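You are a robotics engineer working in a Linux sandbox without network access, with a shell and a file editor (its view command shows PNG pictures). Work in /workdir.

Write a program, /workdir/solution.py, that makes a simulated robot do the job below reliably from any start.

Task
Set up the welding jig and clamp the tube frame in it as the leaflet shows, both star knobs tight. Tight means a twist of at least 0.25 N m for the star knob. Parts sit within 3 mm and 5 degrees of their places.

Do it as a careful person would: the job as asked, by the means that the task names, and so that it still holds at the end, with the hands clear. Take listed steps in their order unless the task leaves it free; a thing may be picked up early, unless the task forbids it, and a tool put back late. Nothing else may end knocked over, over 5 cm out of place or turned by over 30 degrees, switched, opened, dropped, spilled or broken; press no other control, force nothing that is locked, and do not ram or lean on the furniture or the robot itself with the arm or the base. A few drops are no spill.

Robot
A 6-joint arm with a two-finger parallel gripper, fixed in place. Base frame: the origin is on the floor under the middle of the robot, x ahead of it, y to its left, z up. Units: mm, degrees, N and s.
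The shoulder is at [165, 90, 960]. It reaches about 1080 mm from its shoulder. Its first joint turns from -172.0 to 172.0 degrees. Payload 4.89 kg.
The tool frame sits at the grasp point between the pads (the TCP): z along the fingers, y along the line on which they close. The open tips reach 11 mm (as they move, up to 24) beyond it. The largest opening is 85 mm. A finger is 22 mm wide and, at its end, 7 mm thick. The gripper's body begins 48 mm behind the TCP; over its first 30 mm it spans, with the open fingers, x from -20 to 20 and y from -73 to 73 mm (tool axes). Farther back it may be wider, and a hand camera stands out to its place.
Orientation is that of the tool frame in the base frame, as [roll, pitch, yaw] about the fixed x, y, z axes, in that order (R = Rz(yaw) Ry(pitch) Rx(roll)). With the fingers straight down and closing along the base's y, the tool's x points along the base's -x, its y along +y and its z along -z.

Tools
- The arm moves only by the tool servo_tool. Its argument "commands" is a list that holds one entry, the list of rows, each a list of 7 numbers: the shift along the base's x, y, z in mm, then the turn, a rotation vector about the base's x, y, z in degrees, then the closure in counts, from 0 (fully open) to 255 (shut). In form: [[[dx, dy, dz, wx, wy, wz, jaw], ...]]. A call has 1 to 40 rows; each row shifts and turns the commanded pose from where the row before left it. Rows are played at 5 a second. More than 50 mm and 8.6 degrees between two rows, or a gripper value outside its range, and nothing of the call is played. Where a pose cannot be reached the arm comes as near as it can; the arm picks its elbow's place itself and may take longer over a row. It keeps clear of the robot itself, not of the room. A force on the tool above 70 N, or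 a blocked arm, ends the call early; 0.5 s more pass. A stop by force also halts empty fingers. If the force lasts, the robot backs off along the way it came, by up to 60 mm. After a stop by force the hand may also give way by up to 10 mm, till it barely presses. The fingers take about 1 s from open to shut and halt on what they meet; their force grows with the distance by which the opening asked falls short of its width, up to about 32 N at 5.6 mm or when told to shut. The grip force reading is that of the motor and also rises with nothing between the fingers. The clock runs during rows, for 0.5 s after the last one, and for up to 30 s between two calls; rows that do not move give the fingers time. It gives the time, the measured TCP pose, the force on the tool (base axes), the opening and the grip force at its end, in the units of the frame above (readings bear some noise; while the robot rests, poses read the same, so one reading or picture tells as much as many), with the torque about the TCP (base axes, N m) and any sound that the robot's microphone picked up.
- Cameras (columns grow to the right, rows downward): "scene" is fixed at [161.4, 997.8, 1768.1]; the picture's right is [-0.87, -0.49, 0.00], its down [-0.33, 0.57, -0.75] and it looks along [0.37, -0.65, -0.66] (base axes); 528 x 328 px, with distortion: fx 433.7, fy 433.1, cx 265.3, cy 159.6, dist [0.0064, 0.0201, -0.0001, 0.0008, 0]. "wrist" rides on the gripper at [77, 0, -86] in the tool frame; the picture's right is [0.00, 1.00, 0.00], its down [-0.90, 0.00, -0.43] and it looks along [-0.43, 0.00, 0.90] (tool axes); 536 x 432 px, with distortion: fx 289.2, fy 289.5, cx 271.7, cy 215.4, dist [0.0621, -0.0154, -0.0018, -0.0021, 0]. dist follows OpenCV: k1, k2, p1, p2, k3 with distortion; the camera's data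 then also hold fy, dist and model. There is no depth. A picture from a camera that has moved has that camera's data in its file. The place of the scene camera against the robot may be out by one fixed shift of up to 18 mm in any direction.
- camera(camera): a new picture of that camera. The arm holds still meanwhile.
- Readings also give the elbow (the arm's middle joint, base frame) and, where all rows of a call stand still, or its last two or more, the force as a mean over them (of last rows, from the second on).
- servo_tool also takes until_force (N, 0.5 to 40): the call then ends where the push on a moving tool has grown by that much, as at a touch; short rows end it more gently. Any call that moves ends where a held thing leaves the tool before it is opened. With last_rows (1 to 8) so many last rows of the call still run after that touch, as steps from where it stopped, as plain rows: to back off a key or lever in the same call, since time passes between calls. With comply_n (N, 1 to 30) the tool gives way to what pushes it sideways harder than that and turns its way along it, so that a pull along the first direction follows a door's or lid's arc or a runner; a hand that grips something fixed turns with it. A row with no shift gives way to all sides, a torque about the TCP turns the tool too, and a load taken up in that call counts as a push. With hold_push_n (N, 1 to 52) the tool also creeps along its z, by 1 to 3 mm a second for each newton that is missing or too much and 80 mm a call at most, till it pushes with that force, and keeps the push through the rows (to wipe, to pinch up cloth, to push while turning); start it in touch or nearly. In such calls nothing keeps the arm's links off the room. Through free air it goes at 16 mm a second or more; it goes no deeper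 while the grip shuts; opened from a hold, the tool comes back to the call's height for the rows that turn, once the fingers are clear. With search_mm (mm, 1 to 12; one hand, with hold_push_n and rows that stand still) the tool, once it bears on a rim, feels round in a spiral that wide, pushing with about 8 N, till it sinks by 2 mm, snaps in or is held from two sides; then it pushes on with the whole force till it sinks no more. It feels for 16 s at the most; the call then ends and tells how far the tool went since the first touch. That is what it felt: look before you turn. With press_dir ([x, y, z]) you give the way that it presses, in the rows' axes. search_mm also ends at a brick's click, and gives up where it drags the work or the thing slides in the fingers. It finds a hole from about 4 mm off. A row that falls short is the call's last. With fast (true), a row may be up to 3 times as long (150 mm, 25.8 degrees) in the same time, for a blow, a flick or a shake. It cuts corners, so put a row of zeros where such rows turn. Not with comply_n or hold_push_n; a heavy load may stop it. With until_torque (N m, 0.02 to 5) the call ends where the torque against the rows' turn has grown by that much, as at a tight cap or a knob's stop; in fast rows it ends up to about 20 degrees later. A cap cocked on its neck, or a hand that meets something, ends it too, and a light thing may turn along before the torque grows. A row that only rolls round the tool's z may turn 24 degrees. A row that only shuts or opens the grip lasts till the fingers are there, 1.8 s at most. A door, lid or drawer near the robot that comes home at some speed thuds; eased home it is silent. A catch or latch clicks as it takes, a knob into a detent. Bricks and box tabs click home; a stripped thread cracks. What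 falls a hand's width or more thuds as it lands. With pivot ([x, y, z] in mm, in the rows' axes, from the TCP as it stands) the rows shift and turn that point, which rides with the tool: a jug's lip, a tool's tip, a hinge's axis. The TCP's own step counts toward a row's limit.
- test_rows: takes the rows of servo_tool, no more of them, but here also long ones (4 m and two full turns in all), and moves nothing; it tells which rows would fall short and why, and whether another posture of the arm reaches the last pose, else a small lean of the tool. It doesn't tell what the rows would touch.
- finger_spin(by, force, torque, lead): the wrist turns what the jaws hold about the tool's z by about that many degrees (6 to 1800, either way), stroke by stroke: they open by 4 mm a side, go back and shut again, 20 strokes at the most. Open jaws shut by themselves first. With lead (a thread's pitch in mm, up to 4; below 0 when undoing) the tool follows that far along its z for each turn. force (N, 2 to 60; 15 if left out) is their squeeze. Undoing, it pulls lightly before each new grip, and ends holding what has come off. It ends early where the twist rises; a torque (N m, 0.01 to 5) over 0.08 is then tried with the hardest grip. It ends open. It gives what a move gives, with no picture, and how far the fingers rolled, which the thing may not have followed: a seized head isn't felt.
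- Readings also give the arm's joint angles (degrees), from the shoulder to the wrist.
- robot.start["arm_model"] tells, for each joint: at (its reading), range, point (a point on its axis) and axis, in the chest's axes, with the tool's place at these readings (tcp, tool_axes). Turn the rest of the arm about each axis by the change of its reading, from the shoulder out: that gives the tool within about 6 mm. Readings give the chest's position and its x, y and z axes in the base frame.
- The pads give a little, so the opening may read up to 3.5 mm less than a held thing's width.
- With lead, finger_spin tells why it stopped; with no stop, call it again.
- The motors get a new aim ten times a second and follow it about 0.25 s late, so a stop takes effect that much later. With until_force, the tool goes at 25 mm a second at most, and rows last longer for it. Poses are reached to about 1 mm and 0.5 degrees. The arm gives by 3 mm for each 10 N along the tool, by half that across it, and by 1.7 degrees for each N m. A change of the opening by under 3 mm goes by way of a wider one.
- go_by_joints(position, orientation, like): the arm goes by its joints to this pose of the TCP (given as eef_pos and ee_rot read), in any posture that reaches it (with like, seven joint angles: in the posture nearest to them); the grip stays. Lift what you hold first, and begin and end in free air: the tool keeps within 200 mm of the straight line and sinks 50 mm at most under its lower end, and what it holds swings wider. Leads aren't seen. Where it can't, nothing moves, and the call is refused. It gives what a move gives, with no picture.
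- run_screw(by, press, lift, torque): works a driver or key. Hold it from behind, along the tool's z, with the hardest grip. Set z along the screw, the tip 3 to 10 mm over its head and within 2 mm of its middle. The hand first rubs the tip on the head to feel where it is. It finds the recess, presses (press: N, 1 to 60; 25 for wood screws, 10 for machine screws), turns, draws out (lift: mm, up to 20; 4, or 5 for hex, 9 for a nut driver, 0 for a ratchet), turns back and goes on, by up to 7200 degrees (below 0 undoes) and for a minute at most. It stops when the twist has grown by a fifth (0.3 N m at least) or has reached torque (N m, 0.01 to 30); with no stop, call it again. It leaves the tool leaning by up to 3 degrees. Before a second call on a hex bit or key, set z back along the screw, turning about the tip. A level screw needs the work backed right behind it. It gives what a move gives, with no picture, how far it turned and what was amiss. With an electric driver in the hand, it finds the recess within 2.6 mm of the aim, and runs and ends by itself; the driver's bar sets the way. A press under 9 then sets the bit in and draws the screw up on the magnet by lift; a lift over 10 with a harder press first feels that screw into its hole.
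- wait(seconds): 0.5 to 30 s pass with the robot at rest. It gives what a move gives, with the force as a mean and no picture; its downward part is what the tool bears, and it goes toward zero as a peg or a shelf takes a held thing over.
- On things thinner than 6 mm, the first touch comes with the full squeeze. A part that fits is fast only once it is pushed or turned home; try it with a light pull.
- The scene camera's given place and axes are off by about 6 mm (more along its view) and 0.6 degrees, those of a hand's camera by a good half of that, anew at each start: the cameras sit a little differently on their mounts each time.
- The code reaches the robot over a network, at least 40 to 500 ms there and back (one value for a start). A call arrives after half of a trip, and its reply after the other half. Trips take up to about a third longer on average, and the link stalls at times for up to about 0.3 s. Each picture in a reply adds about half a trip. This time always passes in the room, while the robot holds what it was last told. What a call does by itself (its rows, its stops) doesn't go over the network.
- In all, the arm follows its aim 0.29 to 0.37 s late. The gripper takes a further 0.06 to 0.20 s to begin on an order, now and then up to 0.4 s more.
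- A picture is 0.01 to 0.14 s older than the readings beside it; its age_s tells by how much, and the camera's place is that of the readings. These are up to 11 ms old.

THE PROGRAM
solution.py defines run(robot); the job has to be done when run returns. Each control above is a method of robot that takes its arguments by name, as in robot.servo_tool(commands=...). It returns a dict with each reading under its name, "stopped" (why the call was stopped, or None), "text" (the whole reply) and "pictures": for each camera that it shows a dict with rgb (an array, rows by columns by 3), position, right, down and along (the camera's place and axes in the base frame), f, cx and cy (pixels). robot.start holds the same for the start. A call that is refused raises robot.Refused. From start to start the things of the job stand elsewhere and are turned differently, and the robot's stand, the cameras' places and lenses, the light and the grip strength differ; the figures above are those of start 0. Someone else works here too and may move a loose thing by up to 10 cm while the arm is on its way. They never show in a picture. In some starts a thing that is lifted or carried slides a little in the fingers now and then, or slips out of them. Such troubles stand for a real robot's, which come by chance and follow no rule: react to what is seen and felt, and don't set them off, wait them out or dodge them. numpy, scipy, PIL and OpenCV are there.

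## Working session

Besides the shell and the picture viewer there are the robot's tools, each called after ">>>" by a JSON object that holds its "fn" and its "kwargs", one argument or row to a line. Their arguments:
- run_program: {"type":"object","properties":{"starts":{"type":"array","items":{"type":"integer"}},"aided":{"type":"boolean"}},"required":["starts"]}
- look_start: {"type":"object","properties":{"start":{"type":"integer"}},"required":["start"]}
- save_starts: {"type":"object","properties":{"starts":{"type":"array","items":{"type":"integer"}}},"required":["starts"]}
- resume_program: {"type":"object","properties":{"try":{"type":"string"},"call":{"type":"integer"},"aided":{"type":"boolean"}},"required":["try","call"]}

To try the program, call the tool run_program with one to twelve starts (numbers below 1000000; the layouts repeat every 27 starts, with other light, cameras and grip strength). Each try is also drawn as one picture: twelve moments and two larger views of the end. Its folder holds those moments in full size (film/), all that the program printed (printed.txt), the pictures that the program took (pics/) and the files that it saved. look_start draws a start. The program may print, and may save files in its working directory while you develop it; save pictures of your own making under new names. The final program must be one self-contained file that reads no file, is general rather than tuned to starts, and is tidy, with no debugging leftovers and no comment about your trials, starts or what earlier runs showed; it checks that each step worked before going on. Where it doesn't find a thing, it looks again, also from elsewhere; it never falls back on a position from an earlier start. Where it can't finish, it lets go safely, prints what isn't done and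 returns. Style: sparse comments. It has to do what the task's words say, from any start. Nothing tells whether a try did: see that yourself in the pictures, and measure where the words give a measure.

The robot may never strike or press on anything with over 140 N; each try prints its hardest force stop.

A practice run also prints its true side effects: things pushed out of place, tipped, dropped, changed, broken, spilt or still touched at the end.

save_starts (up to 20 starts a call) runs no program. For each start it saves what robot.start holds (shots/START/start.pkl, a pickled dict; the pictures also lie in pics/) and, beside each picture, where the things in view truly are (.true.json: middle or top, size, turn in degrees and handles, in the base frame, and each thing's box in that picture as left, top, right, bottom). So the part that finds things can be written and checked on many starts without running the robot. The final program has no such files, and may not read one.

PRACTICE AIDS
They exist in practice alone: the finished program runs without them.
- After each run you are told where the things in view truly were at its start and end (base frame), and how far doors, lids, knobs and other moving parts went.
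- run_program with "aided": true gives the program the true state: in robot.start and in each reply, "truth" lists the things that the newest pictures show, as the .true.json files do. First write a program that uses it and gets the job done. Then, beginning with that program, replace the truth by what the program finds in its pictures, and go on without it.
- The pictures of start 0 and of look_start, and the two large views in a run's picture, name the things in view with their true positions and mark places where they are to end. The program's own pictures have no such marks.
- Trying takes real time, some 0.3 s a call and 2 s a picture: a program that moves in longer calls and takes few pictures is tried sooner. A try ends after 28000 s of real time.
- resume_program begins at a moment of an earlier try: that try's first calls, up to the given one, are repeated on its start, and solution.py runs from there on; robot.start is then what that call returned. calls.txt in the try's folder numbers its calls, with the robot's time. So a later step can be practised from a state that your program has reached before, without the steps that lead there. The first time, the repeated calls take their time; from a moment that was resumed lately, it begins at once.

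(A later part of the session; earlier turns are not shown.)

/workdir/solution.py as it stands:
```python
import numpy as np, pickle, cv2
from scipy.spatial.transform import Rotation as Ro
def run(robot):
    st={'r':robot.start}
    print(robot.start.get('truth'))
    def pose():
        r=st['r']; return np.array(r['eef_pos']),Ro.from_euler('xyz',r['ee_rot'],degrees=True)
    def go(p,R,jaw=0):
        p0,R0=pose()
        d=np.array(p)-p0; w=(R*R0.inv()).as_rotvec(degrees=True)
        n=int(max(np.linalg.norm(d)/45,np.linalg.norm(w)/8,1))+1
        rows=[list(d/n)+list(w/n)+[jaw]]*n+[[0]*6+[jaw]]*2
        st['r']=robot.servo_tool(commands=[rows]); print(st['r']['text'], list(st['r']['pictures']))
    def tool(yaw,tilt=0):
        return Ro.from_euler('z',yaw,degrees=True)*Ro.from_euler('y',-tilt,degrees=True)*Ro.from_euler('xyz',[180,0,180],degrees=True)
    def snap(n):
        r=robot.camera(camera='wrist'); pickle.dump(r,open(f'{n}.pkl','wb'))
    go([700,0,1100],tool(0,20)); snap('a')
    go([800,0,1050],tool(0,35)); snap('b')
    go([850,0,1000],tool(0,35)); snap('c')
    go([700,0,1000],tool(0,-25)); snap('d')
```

>>> {"fn": "run_program", "kwargs": {
  "starts": [0],
  "aided": true
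}}

```text
start 0: the program ran to its end; ended at 10 s after 8 calls; force stops 0; side effects: none; picture: runs/004_start0/film.png
truly, at the start (base frame, mm): stop pin middle [918.0, -245.0, 766.0], turned -56.0 degrees; stop pin middle [576.0, -258.0, 766.0], turned 142.0 degrees; stop pin middle [595.0, -517.0, 766.0], turned -72.0 degrees; stop pin middle [926.0, -174.0, 766.0], turned 36.0 degrees; stop pin middle [878.0, -415.0, 766.0], turned 169.0 degrees; stop pin middle [573.0, -445.0, 766.0], turned -100.0 degrees; long frame tube middle [738.0, 236.0, 752.0], turned -3.0 degrees; short frame tube middle [736.0, 364.0, 752.0], turned 178.0 degrees; locating pin middle [593.0, -140.0, 773.0], turned 41.0 degrees; hinge barrel middle [825.0, -397.0, 751.0], turned 34.0 degrees; bridge clamp middle [732.0, -299.0, 746.0], turned 3.0 degrees; thick washer middle [843.0, -474.0, 745.0], turned 114.0 degrees; long frame tube middle [709.0, 299.0, 752.0], turned 0.0 degrees; short frame tube middle [777.0, 523.0, 752.0], turned 119.0 degrees; locating pin middle [942.0, -352.0, 773.0], turned 96.0 degrees; hinge barrel middle [752.0, -469.0, 751.0], turned -152.0 degrees
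truly, at the end (base frame, mm): stop pin middle [918.0, -245.0, 766.0], turned -56.0 degrees; stop pin middle [576.0, -258.0, 766.0], turned 142.0 degrees; stop pin middle [595.0, -517.0, 766.0], turned -72.0 degrees; stop pin middle [926.0, -174.0, 766.0], turned 36.0 degrees; stop pin middle [878.0, -415.0, 766.0], turned 169.0 degrees; stop pin middle [573.0, -445.0, 766.0], turned -100.0 degrees; long frame tube middle [738.0, 236.0, 752.0], turned -3.0 degrees; short frame tube middle [736.0, 364.0, 752.0], turned 178.0 degrees; locating pin middle [593.0, -140.0, 773.0], turned 41.0 degrees; hinge barrel middle [825.0, -397.0, 751.0], turned 34.0 degrees; bridge clamp middle [732.0, -299.0, 746.0], turned 3.0 degrees; thick washer middle [843.0, -474.0, 745.0], turned 114.0 degrees; long frame tube middle [709.0, 299.0, 752.0], turned 0.0 degrees; short frame tube middle [777.0, 523.0, 752.0], turned 119.0 degrees; hinge barrel middle [752.0, -469.0, 751.0], turned -152.0 degrees; bridge clamp middle [840.0, -277.0, 746.0], turned -15.0 degrees
'yaw': 3.0, 'tilt': 0, 'foot_top_z': [740.0, 752.0]}, {'name': 'thick washer', 'centre': [843.0, -474.0, 745.0], 'size': [24.0, 24.0, 10.0], 'yaw': 114.0, 'tilt': 0, 'foot_top_z': [740.0, 750.0]}, {'name': 'long frame tube', 'centre': [709.0, 299.0, 752.0], 'size': [274.0, 25.0, 25.0], 'yaw': 0.0, 'tilt': 0, 'foot_top_z': [740.0, 765.0]}, {'name': 'short frame tube', 'centre': [777.0, 523.0, 752.0], 'size': [174.0, 25.0, 25.0], 'yaw': 119.0, 'tilt': 0, 'foot_top_z': [740.0, 765.0]}, {'name': 'locating pin', 'centre': [942.0, -352.0, 773.0], 'size': [22.0, 22.0, 66.0], 'yaw': 96.0, 'tilt': 0, 'foot_top_z': [740.0, 806.0]}, {'name': 'hinge barrel', 'centre': [752.0, -469.0, 751.0], 'size': [23.0, 23.0, 22.0], 'yaw': -152.0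, 'tilt': 0, 'foot_top_z': [740.0, 762.0]}]
time: 2.9
eef_pos: [698.9, -0.6, 1097.8]
ee_rot: [-179.9, 19.9, 180.0]
force: [-0.2, -0.1, 0.3]
mean force: [0.4, 0.61, 0.09]
moment: [-0.03, -0.01, 0.01]
opening: 85.2
grip_force: 0.1
joint angles: [-14.0, 8.6, 0.0, 94.3, 122.4, 85.4, -13.2]
elbow: [123.7, -10.4, 1379.1]
joints allow a turn about the tool's z of: [180.0, -160.0]
chest position: [0.0, 0.1, 959.9]
chest axes: [[1.0, 0.0, 0.0], [0.0, 1.0, 0.0], [0.0, 0.0, 1.0]] []
time: 4.9
eef_pos: [803.7, 1.2, 1047.9]
ee_rot: [180.0, 34.9, 179.9]
force: [0.2, 0.4, 0.6]
mean force: [0.84, 0.02, 0.61]
moment: [0.02, 0.0, 0.04]
opening: 85.2
grip_force: 0.0
joint angles: [-12.7, 21.1, 0.0, 94.1, 149.4, 82.8, -10.4]
elbow: [210.7, -28.0, 1359.0]
joints allow a turn about the tool's z of: [180.0, -160.0]
chest position: [0.0, 0.1, 959.9]
chest axes: [[1.0, 0.0, 0.0], [0.0, 1.0, 0.0], [0.0, 0.0, 1.0]] []
time: 6.6
eef_pos: [847.8, -1.7, 1001.6]
ee_rot: [180.0, 34.9, 179.9]
force: [-0.7, -0.2, 0.3]
mean force: [0.44, -0.18, 0.01]
moment: [0.01, -0.02, -0.02]
opening: 85.2
grip_force: 0.1
joint angles: [-12.0, 29.3, 0.0, 89.2, 152.8, 83.2, -9.9]
elbow: [263.4, -35.6, 1329.4]
joints allow a turn about the tool's z of: [180.0, -160.0]
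chest position: [0.0, 0.1, 959.9]
chest axes: [[1.0, 0.0, 0.0], [0.0, 1.0, 0.0], [0.0, 0.0, 1.0]] []
time: 9.5
eef_pos: [701.2, 2.9, 1003.0]
ee_rot: [179.8, -24.9, 180.0]
force: [0.1, 1.1, -0.3]
mean force: [-0.92, -0.01, 0.26]
moment: [0.0, 0.01, -0.01]
opening: 85.2
grip_force: 0.1
joint angles: [-10.2, 36.0, 0.0, 59.8, 71.2, 94.1, -9.3]
elbow: [305.6, -37.0, 1303.9]
joints allow a turn about the tool's z of: [180.0, -160.0]
chest position: [0.0, 0.1, 959.9]
chest axes: [[1.0, 0.0, 0.0], [0.0, 1.0, 0.0], [0.0, 0.0, 1.0]] []
```

```bash
cd /workdir; ls -R runs/004_start0; cat runs/004_start0/calls.txt; python3 -c "
import cv2,numpy as np,glob
fs=sorted(glob.glob('runs/004_start0/pics/*wrist.png'));print(fs)
ims=[cv2.resize(cv2.imread(f),None,fx=1.7,fy=1.7,interpolation=cv2.INTER_CUBIC) for f in fs[-4:]]
cv2.imwrite('tmp/a.png',np.vstack([np.hstack(ims[:2]),np.hstack(ims[2:])]))
"
```

```text
runs/004_start0:
a.pkl
b.pkl
c.pkl
calls.txt
d.pkl
film
film.png
pics
printed.txt
solution.py

runs/004_start0/film:
00_0s.png
01_0s.png
02_0s.png
03_7s.png
04_7s.png
05_7s.png
06_7s.png
07_7s.png
08_7s.png
09_10s.png
10_10s.png
11_10s.png

runs/004_start0/pics:
000_scene.json
000_scene.png
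000_wrist.json
000_wrist.png
002_wrist.json
002_wrist.png
004_wrist.json
004_wrist.png
007_wrist.json
007_wrist.png
009_wrist.json
009_wrist.png
1 2.9 s servo_tool
2 3.0 s camera
3 4.9 s servo_tool
4 5.0 s camera
5 6.6 s servo_tool
6 6.7 s camera
7 9.5 s servo_tool
8 9.7 s camera
['runs/004_start0/pics/000_wrist.png', 'runs/004_start0/pics/002_wrist.png', 'runs/004_start0/pics/004_wrist.png', 'runs/004_start0/pics/007_wrist.png', 'runs/004_start0/pics/009_wrist.png']
```

View /workdir/tmp/a.png

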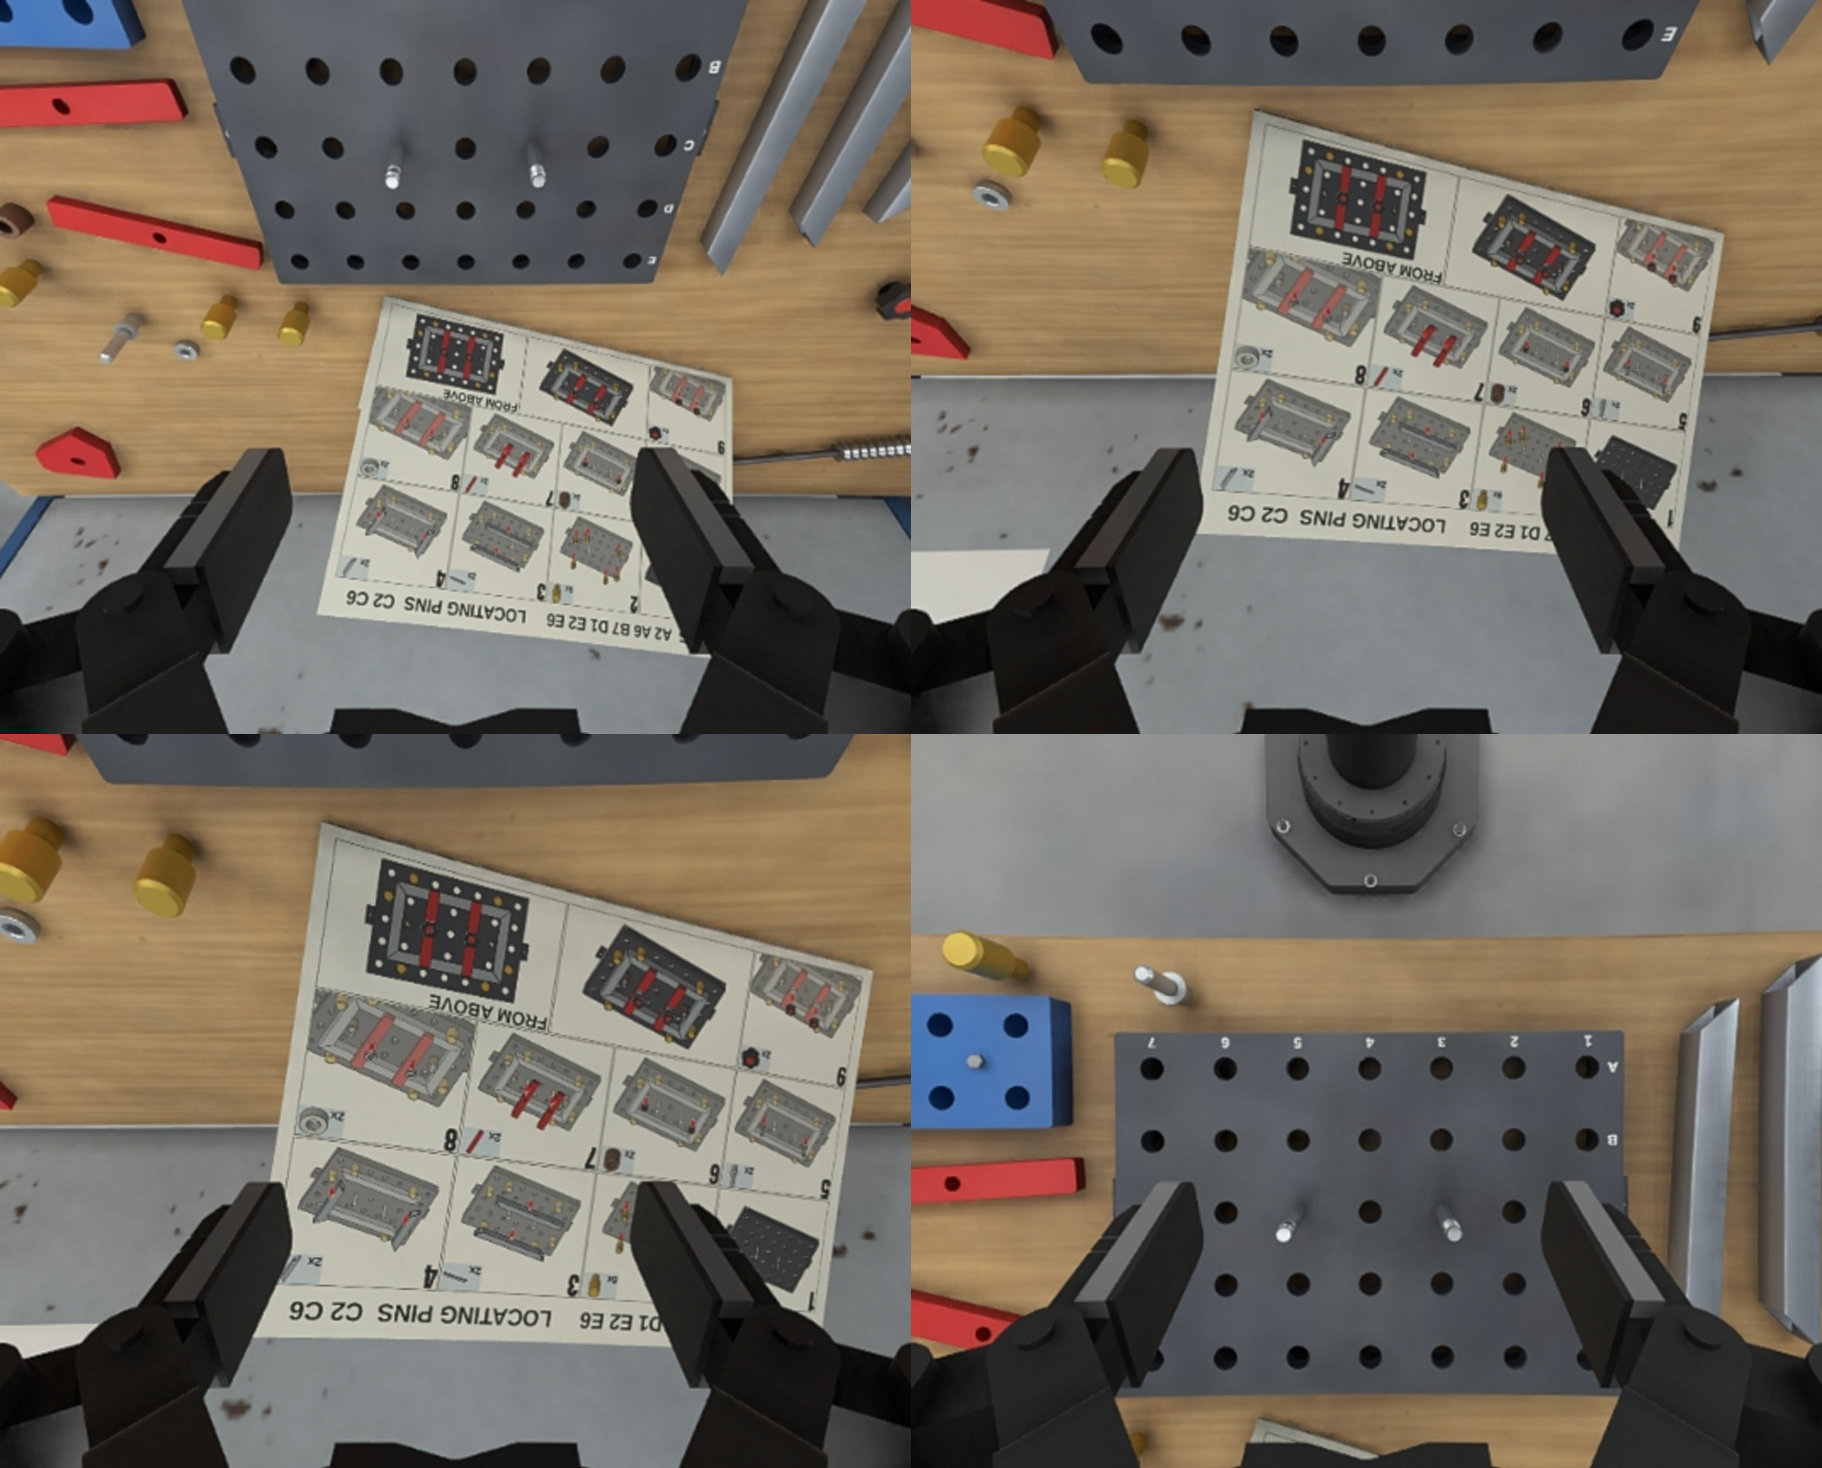

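View /workdir/runs/004_start0/film.png

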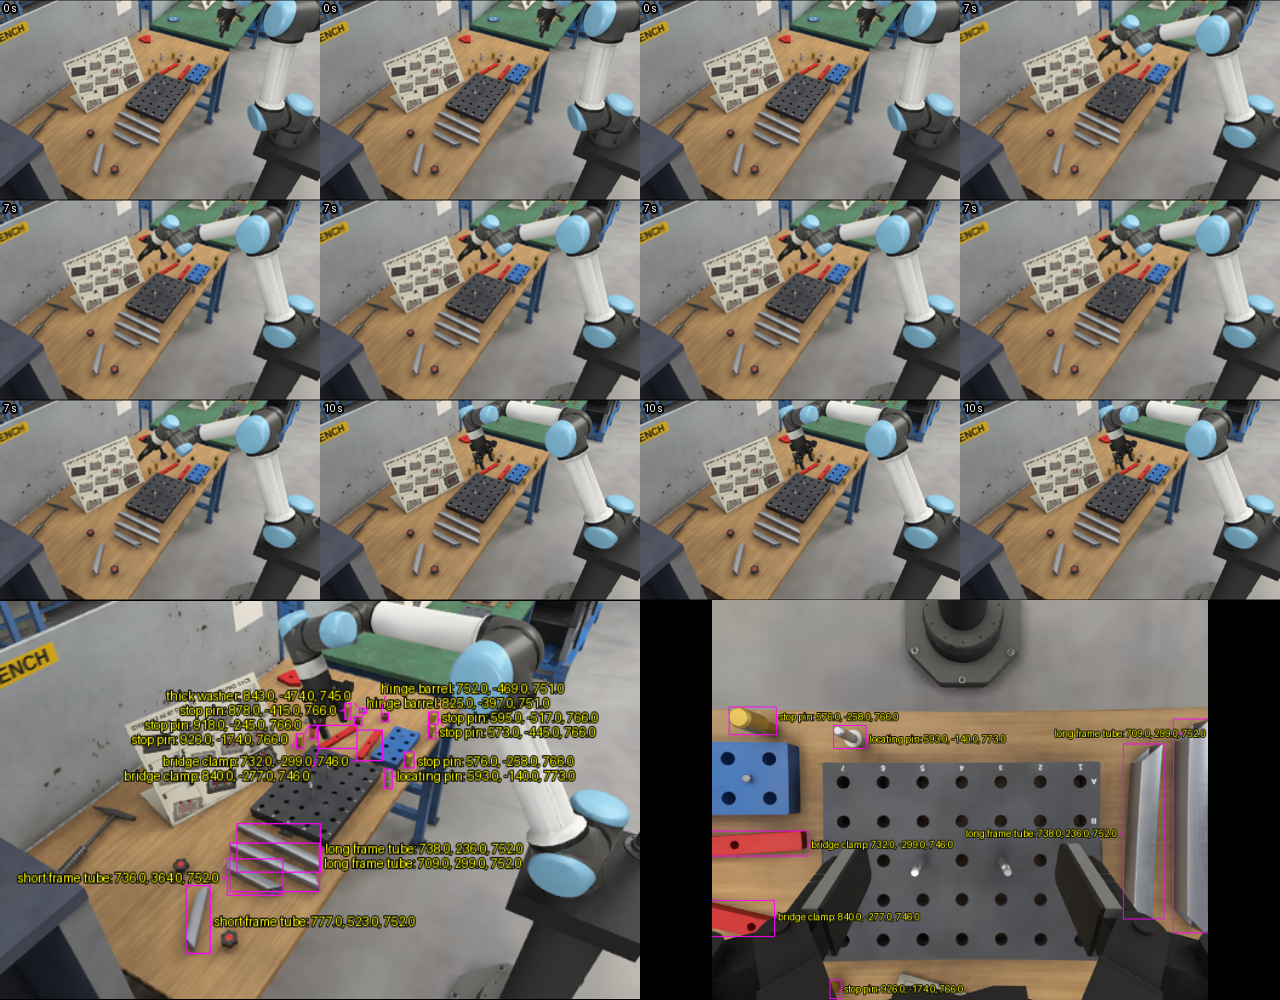

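```bash
cd /workdir; cat > geo.py <<'E'
import numpy as np, cv2, json, pickle
def K(c): return np.array([[c['f'],0,c['cx']],[0,c.get('fy',c['f']),c['cy']],[0,0,1.]])
def Rm(c): 
    R=np.array([c['right'],c['down'],c['along']],float); u,_,v=np.linalg.svd(R); return u@v
def proj(c,P):
    P=np.atleast_2d(np.array(P,float)); q=(P-np.array(c['position']))@Rm(c).T
    return cv2.projectPoints(q,np.zeros(3),np.zeros(3),K(c),np.array(c['dist'],float))[0][:,0]
def rays(c,uv):
    n=cv2.undistortPoints(np.array(uv,float).reshape(-1,1,2),K(c),np.array(c['dist'],float))[:,0]
    return np.c_[n,np.ones(len(n))]@Rm(c)
def hit(c,uv,z):
    d=rays(c,uv); p=np.array(c['position']); return p+d*((z-p[2])/d[:,2])[:,None]
def load(f):
    c=json.load(open(f.replace('.png','.json'))); c['rgb']=cv2.imread(f)[:,:,::-1].copy(); return c
E
python3 -c "
from geo import *
c=load('runs/004_start0/pics/002_wrist.png')
print(hit(c,np.array([[385,297],[732,378]])/1.7,740))
c2=load('runs/004_start0/pics/004_wrist.png')
def tri(cs,uvs):
    A=np.zeros((3,3));b=np.zeros(3)
    for c,uv in zip(cs,uvs):
        d=rays(c,[uv])[0];d/=np.linalg.norm(d);M=np.eye(3)-np.outer(d,d);A+=M;b+=M@np.array(c['position'])
    return np.linalg.solve(A,b)
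c3=load('runs/004_start0/pics/007_wrist.png')
print(tri([c,c2],np.array([[318,614],[1197-911,533]])/1.7))
print(tri([c,c2,c3],np.array([[385,297],[1256-911,110],[322,822-734]])/1.7))
print(tri([c,c2,c3],np.array([[732,378],[1724-911,233],[872,970-734]])/1.7))
c4=load('runs/004_start0/pics/009_wrist.png')
print(tri([c,c4],np.array([[465,148],[1370-911,1212-734]])/1.7))
print(tri([c,c4],np.array([[243,70],[1152-911,1140-734]])/1.7))
print(tri([c,c4],np.array([[688,67],[1587-911,1139-734]])/1.7))
print(tri([c,c4],np.array([[465,262],[1370-911,1357-734]])/1.7))
print(tri([c,c4],np.array([[392,182],[1283-911,1236-734]])/1.7))
print(tri([c,c4],np.array([[538,182],[1454-911,1235-734]])/1.7))
"
```

```text
[[ 914.13637742  -81.25407831  740.        ]
 [1036.43680911  325.72323148  740.        ]]
[1053.90617007 -123.0333001  1003.27774581]
[903.69665478 -78.77608773 754.13566315]
[1039.27618546  327.87095554  736.71944043]
[748.84247582   1.46616888 774.7603228 ]
[ 698.50664539 -143.5946519   782.33410611]
[698.3622833  150.31569053 773.80167661]
[845.07884226   1.82700161 779.182826  ]
[749.35691813 -48.17412571 829.58869904]
[748.85955905  50.22613023 829.92825204]
```

```bash
cd /workdir; python3 -c "
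import json,collections
for i in range(40):
    d=json.load(open(f'shots/{i}/pics/000_scene.true.json'))
    T=d['things']
    print(i,len(T),min(t['foot_top_z'][0] for t in T if t['tilt']==0),[(t['name'],t['tilt'],t['centre'],t['yaw']) for t in T if t['tilt']!=0], [ (t['centre'][:2],t['yaw']) for t in T if t['name']=='long frame tube'][0], set((t['name'],tuple(t['size'])) for t in T)-set((t['name'],tuple(t['size'])) for t in json.load(open(f'shots/0/pics/000_scene.true.json'))['things']))
"
python3 -c "
import cv2,numpy as np
ims=[cv2.imread(f'shots/{i}/pics/000_scene.png') for i in range(18,27)]
ims=[cv2.resize(i,(600,373)) for i in ims]
cv2.imwrite(f'tmp/sheet2.png',np.vstack([np.hstack(ims[r*3:r*3+3]) for r in range(3)]))
"
```

```text
0 16 740.0 [] ([738.0, 236.0], -3.0) set()
1 16 740.0 [] ([554.0, 24.0], -3.0) set()
2 16 740.0 [] ([776.0, 237.0], 3.0) set()
3 16 740.0 [] ([798.0, 99.0], 0.0) set()
4 16 740.0 [] ([840.0, 202.0], -103.0) set()
5 16 740.0 [('locating pin', 97, [739.0, -520.0, 750.0], 51.0)] ([706.0, 174.0], 1.0) set()
6 16 740.0 [] ([797.0, -114.0], -42.0) set()
7 16 740.0 [('stop pin', 90, [453.0, 122.0, 752.0], 93.0)] ([316.0, 576.0], -144.0) set()
8 16 740.0 [] ([833.0, 114.0], 172.0) set()
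9 16 740.0 [] ([780.0, 145.0], -3.0) set()
10 16 740.0 [] ([736.0, 178.0], -174.0) set()
11 16 740.0 [] ([783.0, 146.0], 0.0) set()
12 16 740.0 [] ([987.0, 172.0], 81.0) set()
13 16 740.0 [] ([653.0, 177.0], 2.0) set()
14 16 740.0 [] ([737.0, 290.0], -6.0) set()
15 16 740.0 [] ([262.0, 723.0], 35.0) set()
16 16 740.0 [] ([752.0, 221.0], -2.0) set()
17 16 740.0 [('locating pin', 97, [754.0, -283.0, 750.0], -9.0)] ([740.0, 177.0], -5.0) set()
18 16 740.0 [] ([618.0, 240.0], -3.0) set()
19 16 740.0 [] ([814.0, 216.0], -6.0) set()
20 16 740.0 [] ([820.0, 223.0], -3.0) set()
21 16 740.0 [] ([741.0, -54.0], -42.0) set()
22 16 740.0 [('stop pin', 90, [665.0, -2.0, 752.0], -138.0)] ([242.0, 569.0], 34.0) set()
23 16 740.0 [] ([706.0, 189.0], -2.0) set()
24 16 740.0 [] ([708.0, 292.0], -2.0) set()
25 16 740.0 [] ([852.0, 201.0], -177.0) set()
26 16 740.0 [] ([591.0, 340.0], -6.0) set()
27 16 740.0 [] ([738.0, 236.0], -3.0) set()
28 16 740.0 [] ([554.0, 24.0], -3.0) set()
29 16 740.0 [] ([776.0, 237.0], 3.0) set()
30 16 740.0 [] ([798.0, 99.0], 0.0) set()
31 16 740.0 [] ([840.0, 202.0], -103.0) set()
32 16 740.0 [('locating pin', 97, [739.0, -520.0, 750.0], 51.0)] ([706.0, 174.0], 1.0) set()
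33 16 740.0 [] ([797.0, -114.0], -42.0) set()
34 16 740.0 [('stop pin', 90, [453.0, 122.0, 752.0], 93.0)] ([316.0, 576.0], -144.0) set()
35 16 740.0 [] ([833.0, 114.0], 172.0) set()
36 16 740.0 [] ([780.0, 145.0], -3.0) set()
37 16 740.0 [] ([736.0, 178.0], -174.0) set()
38 16 740.0 [] ([783.0, 146.0], 0.0) set()
39 16 740.0 [] ([987.0, 172.0], 81.0) set()
```

View /workdir/tmp/sheet2.png

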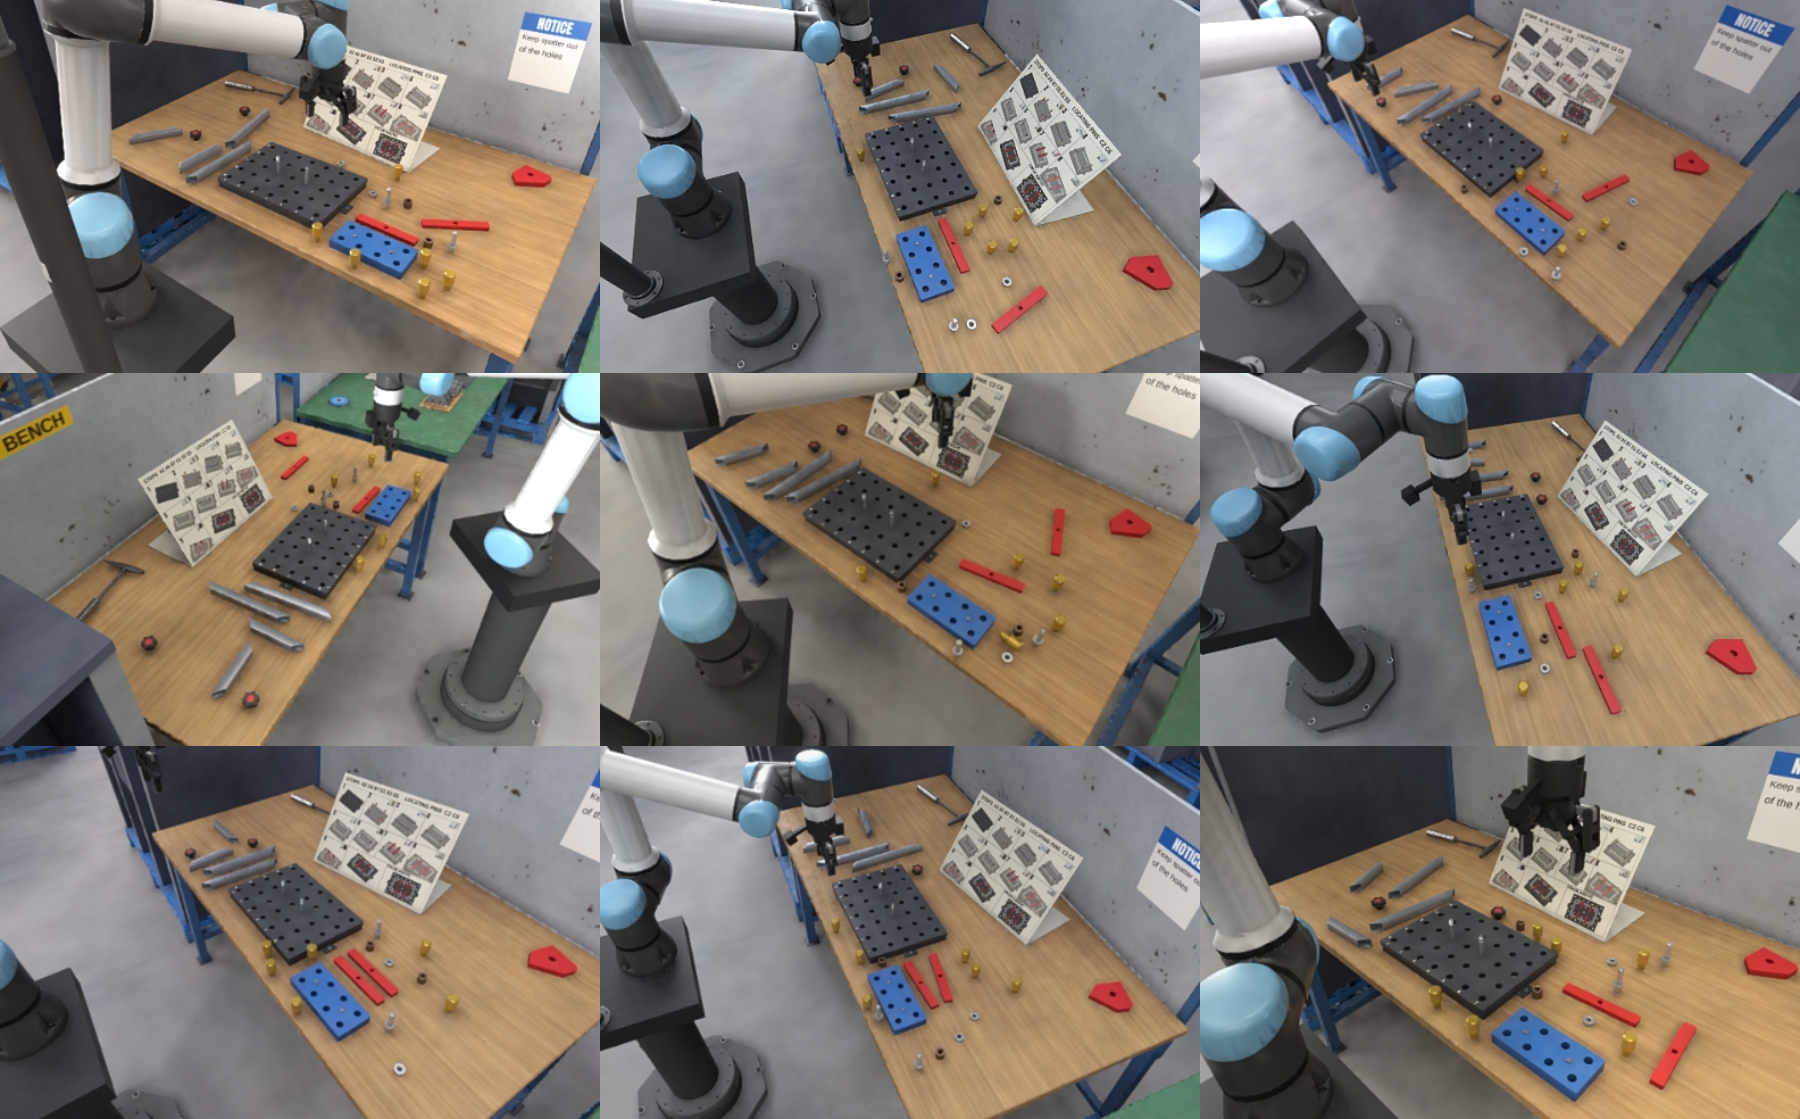

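```bash
cd /workdir; cat > explib.py <<'E'
import numpy as np, pickle, cv2
from scipy.spatial.transform import Rotation as Ro
DOWN=Ro.from_euler('xyz',[180,0,180],degrees=True)
def tool(yaw,tilt=0):
    return Ro.from_euler('z',yaw,degrees=True)*Ro.from_euler('y',-tilt,degrees=True)*DOWN
class X:
    def __init__(s,robot): s.robot=robot; s.r=robot.start; s.jaw=0; s.n=0
    def pose(s): return np.array(s.r['eef_pos']),Ro.from_euler('xyz',s.r['ee_rot'],degrees=True)
    def log(s,tag=''):
        r=s.r; print(tag,r['time'],r['eef_pos'],r['ee_rot'],'F',r['force'],r.get('mean force'),'M',r['moment'],'op',r['opening'],r['grip_force'],r['stopped'],[l for l in r['text'].split('\n') if l.split(':')[0] not in ('time','eef_pos','ee_rot','force','mean force','moment','opening','grip_force','joint angles','elbow','chest position','chest axes',"joints allow a turn about the tool's z of")])
    def rows(s,rows,**k):
        s.r=s.robot.servo_tool(commands=[[[float(v) for v in r] for r in rows]],**k); s.log(); return s.r
    def go(s,p,R=None,jaw=None,step=45,rest=2,**k):
        if jaw is not None: s.jaw=jaw
        p0,R0=s.pose(); R=R0 if R is None else R
        d=np.array(p)-p0; w=(R*R0.inv()).as_rotvec(degrees=True)
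        n=int(max(np.linalg.norm(d)/step,np.linalg.norm(w)/8))+1
        return s.rows([list(d/n)+list(w/n)+[s.jaw]]*n+[[0]*6+[s.jaw]]*rest,**k)
    def grip(s,j,n=1):
        s.jaw=j; return s.rows([[0]*6+[j]]*n)
    def snap(s,cam='wrist'):
        r=s.robot.camera(camera=cam); s.n+=1; pickle.dump(r,open(f's{s.n:03d}.pkl','wb')); return r
    def look(s,target,dist,yaw,pitch):
        R=tool(yaw,pitch-25.5)
        cam=np.array(target)-dist*R.apply([-.4308,0,.9025])
        s.go(cam-R.apply([77,0,-86]),R); return s.snap()
E
cat explib.py > solution.py; cat >> solution.py <<'E'
def run(robot):
    x=X(robot)
    o=np.array([904,-79,752.]); u=np.array([135,407,0.]); v=np.array([150,-44,251.])
    x.go([700,0,1100],tool(0,20))
    for a,b in [(.25,.95),(.7,.95),(.75,.6),(.25,.6),(.25,.3),(.7,.3)]:
        x.look(o+a*u+b*v,205,-18,60)
    x.go([700,0,1050],tool(0,0))
    x.look([920,-210,766],200,0,55)
    x.look([942,-352,770],190,0,55)
    x.look([830,-430,750],190,0,45)
    x.go([700,0,1050],tool(0,0))
    x.look([750,0,810],200,0,60)
    x.look([860,270,750],200,0,0)
    x.look([700,460,750],220,0,0)
    x.look([950,400,750],220,0,30)
    x.look([660,-320,760],250,0,0)
E
```

```text
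(no output)
```

>>> {"fn": "run_program", "kwargs": {
  "starts": [0]
}}

```text
start 0: the program ran to its end; ended at 47 s after 31 calls; force stops 0; side effects: none; picture: runs/005_start0/film.png
truly, at the start (base frame, mm): stop pin middle [918.0, -245.0, 766.0], turned -56.0 degrees; stop pin middle [576.0, -258.0, 766.0], turned 142.0 degrees; stop pin middle [595.0, -517.0, 766.0], turned -72.0 degrees; stop pin middle [926.0, -174.0, 766.0], turned 36.0 degrees; stop pin middle [878.0, -415.0, 766.0], turned 169.0 degrees; stop pin middle [573.0, -445.0, 766.0], turned -100.0 degrees; long frame tube middle [738.0, 236.0, 752.0], turned -3.0 degrees; short frame tube middle [736.0, 364.0, 752.0], turned 178.0 degrees; locating pin middle [593.0, -140.0, 773.0], turned 41.0 degrees; hinge barrel middle [825.0, -397.0, 751.0], turned 34.0 degrees; bridge clamp middle [732.0, -299.0, 746.0], turned 3.0 degrees; thick washer middle [843.0, -474.0, 745.0], turned 114.0 degrees; long frame tube middle [709.0, 299.0, 752.0], turned 0.0 degrees; short frame tube middle [777.0, 523.0, 752.0], turned 119.0 degrees; locating pin middle [942.0, -352.0, 773.0], turned 96.0 degrees; hinge barrel middle [752.0, -469.0, 751.0], turned -152.0 degrees
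truly, at the end (base frame, mm): stop pin middle [918.0, -245.0, 766.0], turned -56.0 degrees; stop pin middle [576.0, -258.0, 766.0], turned 142.0 degrees; stop pin middle [595.0, -517.0, 766.0], turned -72.0 degrees; stop pin middle [926.0, -174.0, 766.0], turned 36.0 degrees; stop pin middle [878.0, -415.0, 766.0], turned 169.0 degrees; stop pin middle [573.0, -445.0, 766.0], turned -100.0 degrees; long frame tube middle [738.0, 236.0, 752.0], turned -3.0 degrees; short frame tube middle [736.0, 364.0, 752.0], turned 178.0 degrees; locating pin middle [593.0, -140.0, 773.0], turned 41.0 degrees; hinge barrel middle [825.0, -397.0, 751.0], turned 34.0 degrees; bridge clamp middle [732.0, -299.0, 746.0], turned 3.0 degrees; thick washer middle [843.0, -474.0, 745.0], turned 114.0 degrees; long frame tube middle [709.0, 299.0, 752.0], turned 0.0 degrees; short frame tube middle [777.0, 523.0, 752.0], turned 119.0 degrees; locating pin middle [942.0, -352.0, 773.0], turned 96.0 degrees; hinge barrel middle [752.0, -469.0, 751.0], turned -152.0 degrees
0.01] op 85.2 0.1 None []
 5.7 [1018.8, 5.0, 1064.3] [179.9, 34.5, 162.1] F [0.0, -0.2, -0.4] [0.99, -0.19, 0.38] M [0.01, 0.02, 0.02] op 85.2 0.1 None []
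 8.1 [1050.8, 99.8, 1067.9] [179.9, 34.7, 162.1] F [-0.2, 0.0, 1.4] None M [-0.02, 0.0, 0.01] op 85.2 0.1 None ['out of reach, approached as far as the arm can: row 3 (row 3: joint 3 at its end (1 is at the shoulder); short by 11.0 mm and 0.0 degrees)']
 11.1 [1031.9, 221.4, 979.9] [179.9, 34.7, 162.1] F [-0.6, -0.2, 0.2] [0.03, -0.11, -0.02] M [0.01, 0.01, 0.0] op 85.2 0.0 None []
 13.4 [965.8, 16.6, 974.8] [179.9, 34.7, 161.7] F [0.1, 0.6, 0.8] [-0.42, -0.36, 0.08] M [0.01, -0.02, -0.04] op 85.2 0.0 None []
 15.2 [917.6, 28.1, 903.9] [-179.6, 34.4, 161.9] F [-0.1, -0.1, -0.4] [-0.6, -0.18, -0.81] M [-0.03, 0.01, 0.01] op 85.2 0.1 None []
 17.5 [986.3, 215.4, 901.4] [179.8, 34.2, 162.4] F [-1.0, -0.1, 0.0] [0.65, 0.94, 0.33] M [0.02, -0.02, 0.01] op 85.2 0.0 None []
 20.6 [697.4, 1.5, 1051.5] [-180.0, 0.2, 179.8] F [-0.1, 0.3, -0.3] [-1.07, -0.38, 0.04] M [0.0, 0.01, 0.02] op 85.2 0.0 None []
 23.4 [870.6, -212.0, 841.5] [179.9, 29.2, 179.8] F [-0.1, -1.3, -0.8] [0.94, -0.51, 0.31] M [0.04, 0.02, 0.01] op 85.2 0.1 None []
 25.5 [891.0, -352.8, 843.8] [-179.8, 29.8, 179.9] F [0.9, -1.2, -0.3] [0.24, -0.46, 0.0] M [0.01, -0.04, 0.0] op 85.2 0.0 None []
 27.4 [797.4, -429.9, 829.0] [-180.0, 19.7, -179.8] F [-0.6, 0.5, 0.3] [-0.47, -0.22, -0.25] M [-0.02, 0.04, 0.0] op 85.2 0.0 None []
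 30.9 [697.8, 0.2, 1044.5] [179.8, -0.3, -179.9] F [0.5, -0.2, -0.2] [-0.51, 0.78, 0.19] M [-0.03, -0.01, 0.02] op 85.2 0.0 None []
 33.1 [690.7, 1.0, 884.9] [-180.0, 34.5, 179.8] F [0.2, -0.5, -0.3] [0.08, 0.22, 0.41] M [0.02, 0.01, -0.01] op 85.2 0.2 None []
 36.6 [866.1, 233.4, 847.5] [179.7, -17.3, -179.7] F [-0.6, -0.3, -0.1] None M [-0.01, 0.03, 0.0] op 85.2 0.0 None ['out of reach, approached as far as the arm can: row 7 (row 7: joint 3 at its end (1 is at the shoulder); short by 3.0 mm and 1.0 degrees)']
 39.1 [727.4, 462.0, 857.3] [-179.8, -25.5, 179.8] F [0.0, -0.6, -0.5] [-0.36, 0.33, 0.2] M [0.02, 0.01, -0.02] op 85.2 0.0 None []
 41.3 [767.6, 448.7, 858.2] [-179.9, -19.3, 179.8] F [-0.5, -0.7, 0.9] None M [0.0, -0.05, 0.0] op 85.2 0.1 None ['out of reach, approached as far as the arm can: row 2 (row 2: joint 3 at its end (1 is at the shoulder); short by 43.0 mm and 6.0 degrees)']
 47.2 [692.3, -323.6, 899.8] [179.8, -25.3, 179.9] F [-0.3, -0.2, 0.2] [-0.03, -0.45, 0.36] M [0.01, -0.03, -0.01] op 85.2 0.1 None []
```

```bash
cd /workdir; cat > sheet.py <<'E'
import sys,cv2,numpy as np,glob
def sheet(fs,out,cols=3,sc=1.15,rot=False):
    ims=[]
    for f in fs:
        im=cv2.imread(f) if isinstance(f,str) else f
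        if rot: im=im[::-1,::-1].copy()
        im=cv2.resize(im,None,fx=sc,fy=sc,interpolation=cv2.INTER_CUBIC)
        if isinstance(f,str): cv2.putText(im,f.split('/')[-1],(4,14),0,.5,(0,255,255),1)
        ims.append(im)
    h=max(i.shape[0] for i in ims);w=max(i.shape[1] for i in ims)
    ims=[cv2.copyMakeBorder(i,0,h-i.shape[0],0,w-i.shape[1],0) for i in ims]
    while len(ims)%cols: ims.append(np.zeros_like(ims[0]))
    cv2.imwrite(out,np.vstack([np.hstack(ims[r:r+cols]) for r in range(0,len(ims),cols)]))
if __name__=='__main__':
    d,a,b=sys.argv[1],int(sys.argv[2]),int(sys.argv[3])
    fs=sorted(glob.glob(d+'/pics/*wrist.png'))[a:b]
    sheet(fs,'tmp/a.png',int(sys.argv[4]) if len(sys.argv)>4 else 3,float(sys.argv[5]) if len(sys.argv)>5 else 1.15)
E
python3 -c "
from geo import *
import glob
fs=sorted(glob.glob('runs/005_start0/pics/*wrist.png'))
from sheet import sheet
ims=[cv2.imread(f)[:330,60:476][::-1,::-1].copy() for f in fs[1:7]]
sheet(ims,'tmp/a.png',3,1.55)
sheet(fs[7:],'tmp/b.png',3,1.15)
"
```

```text
(no output)
```

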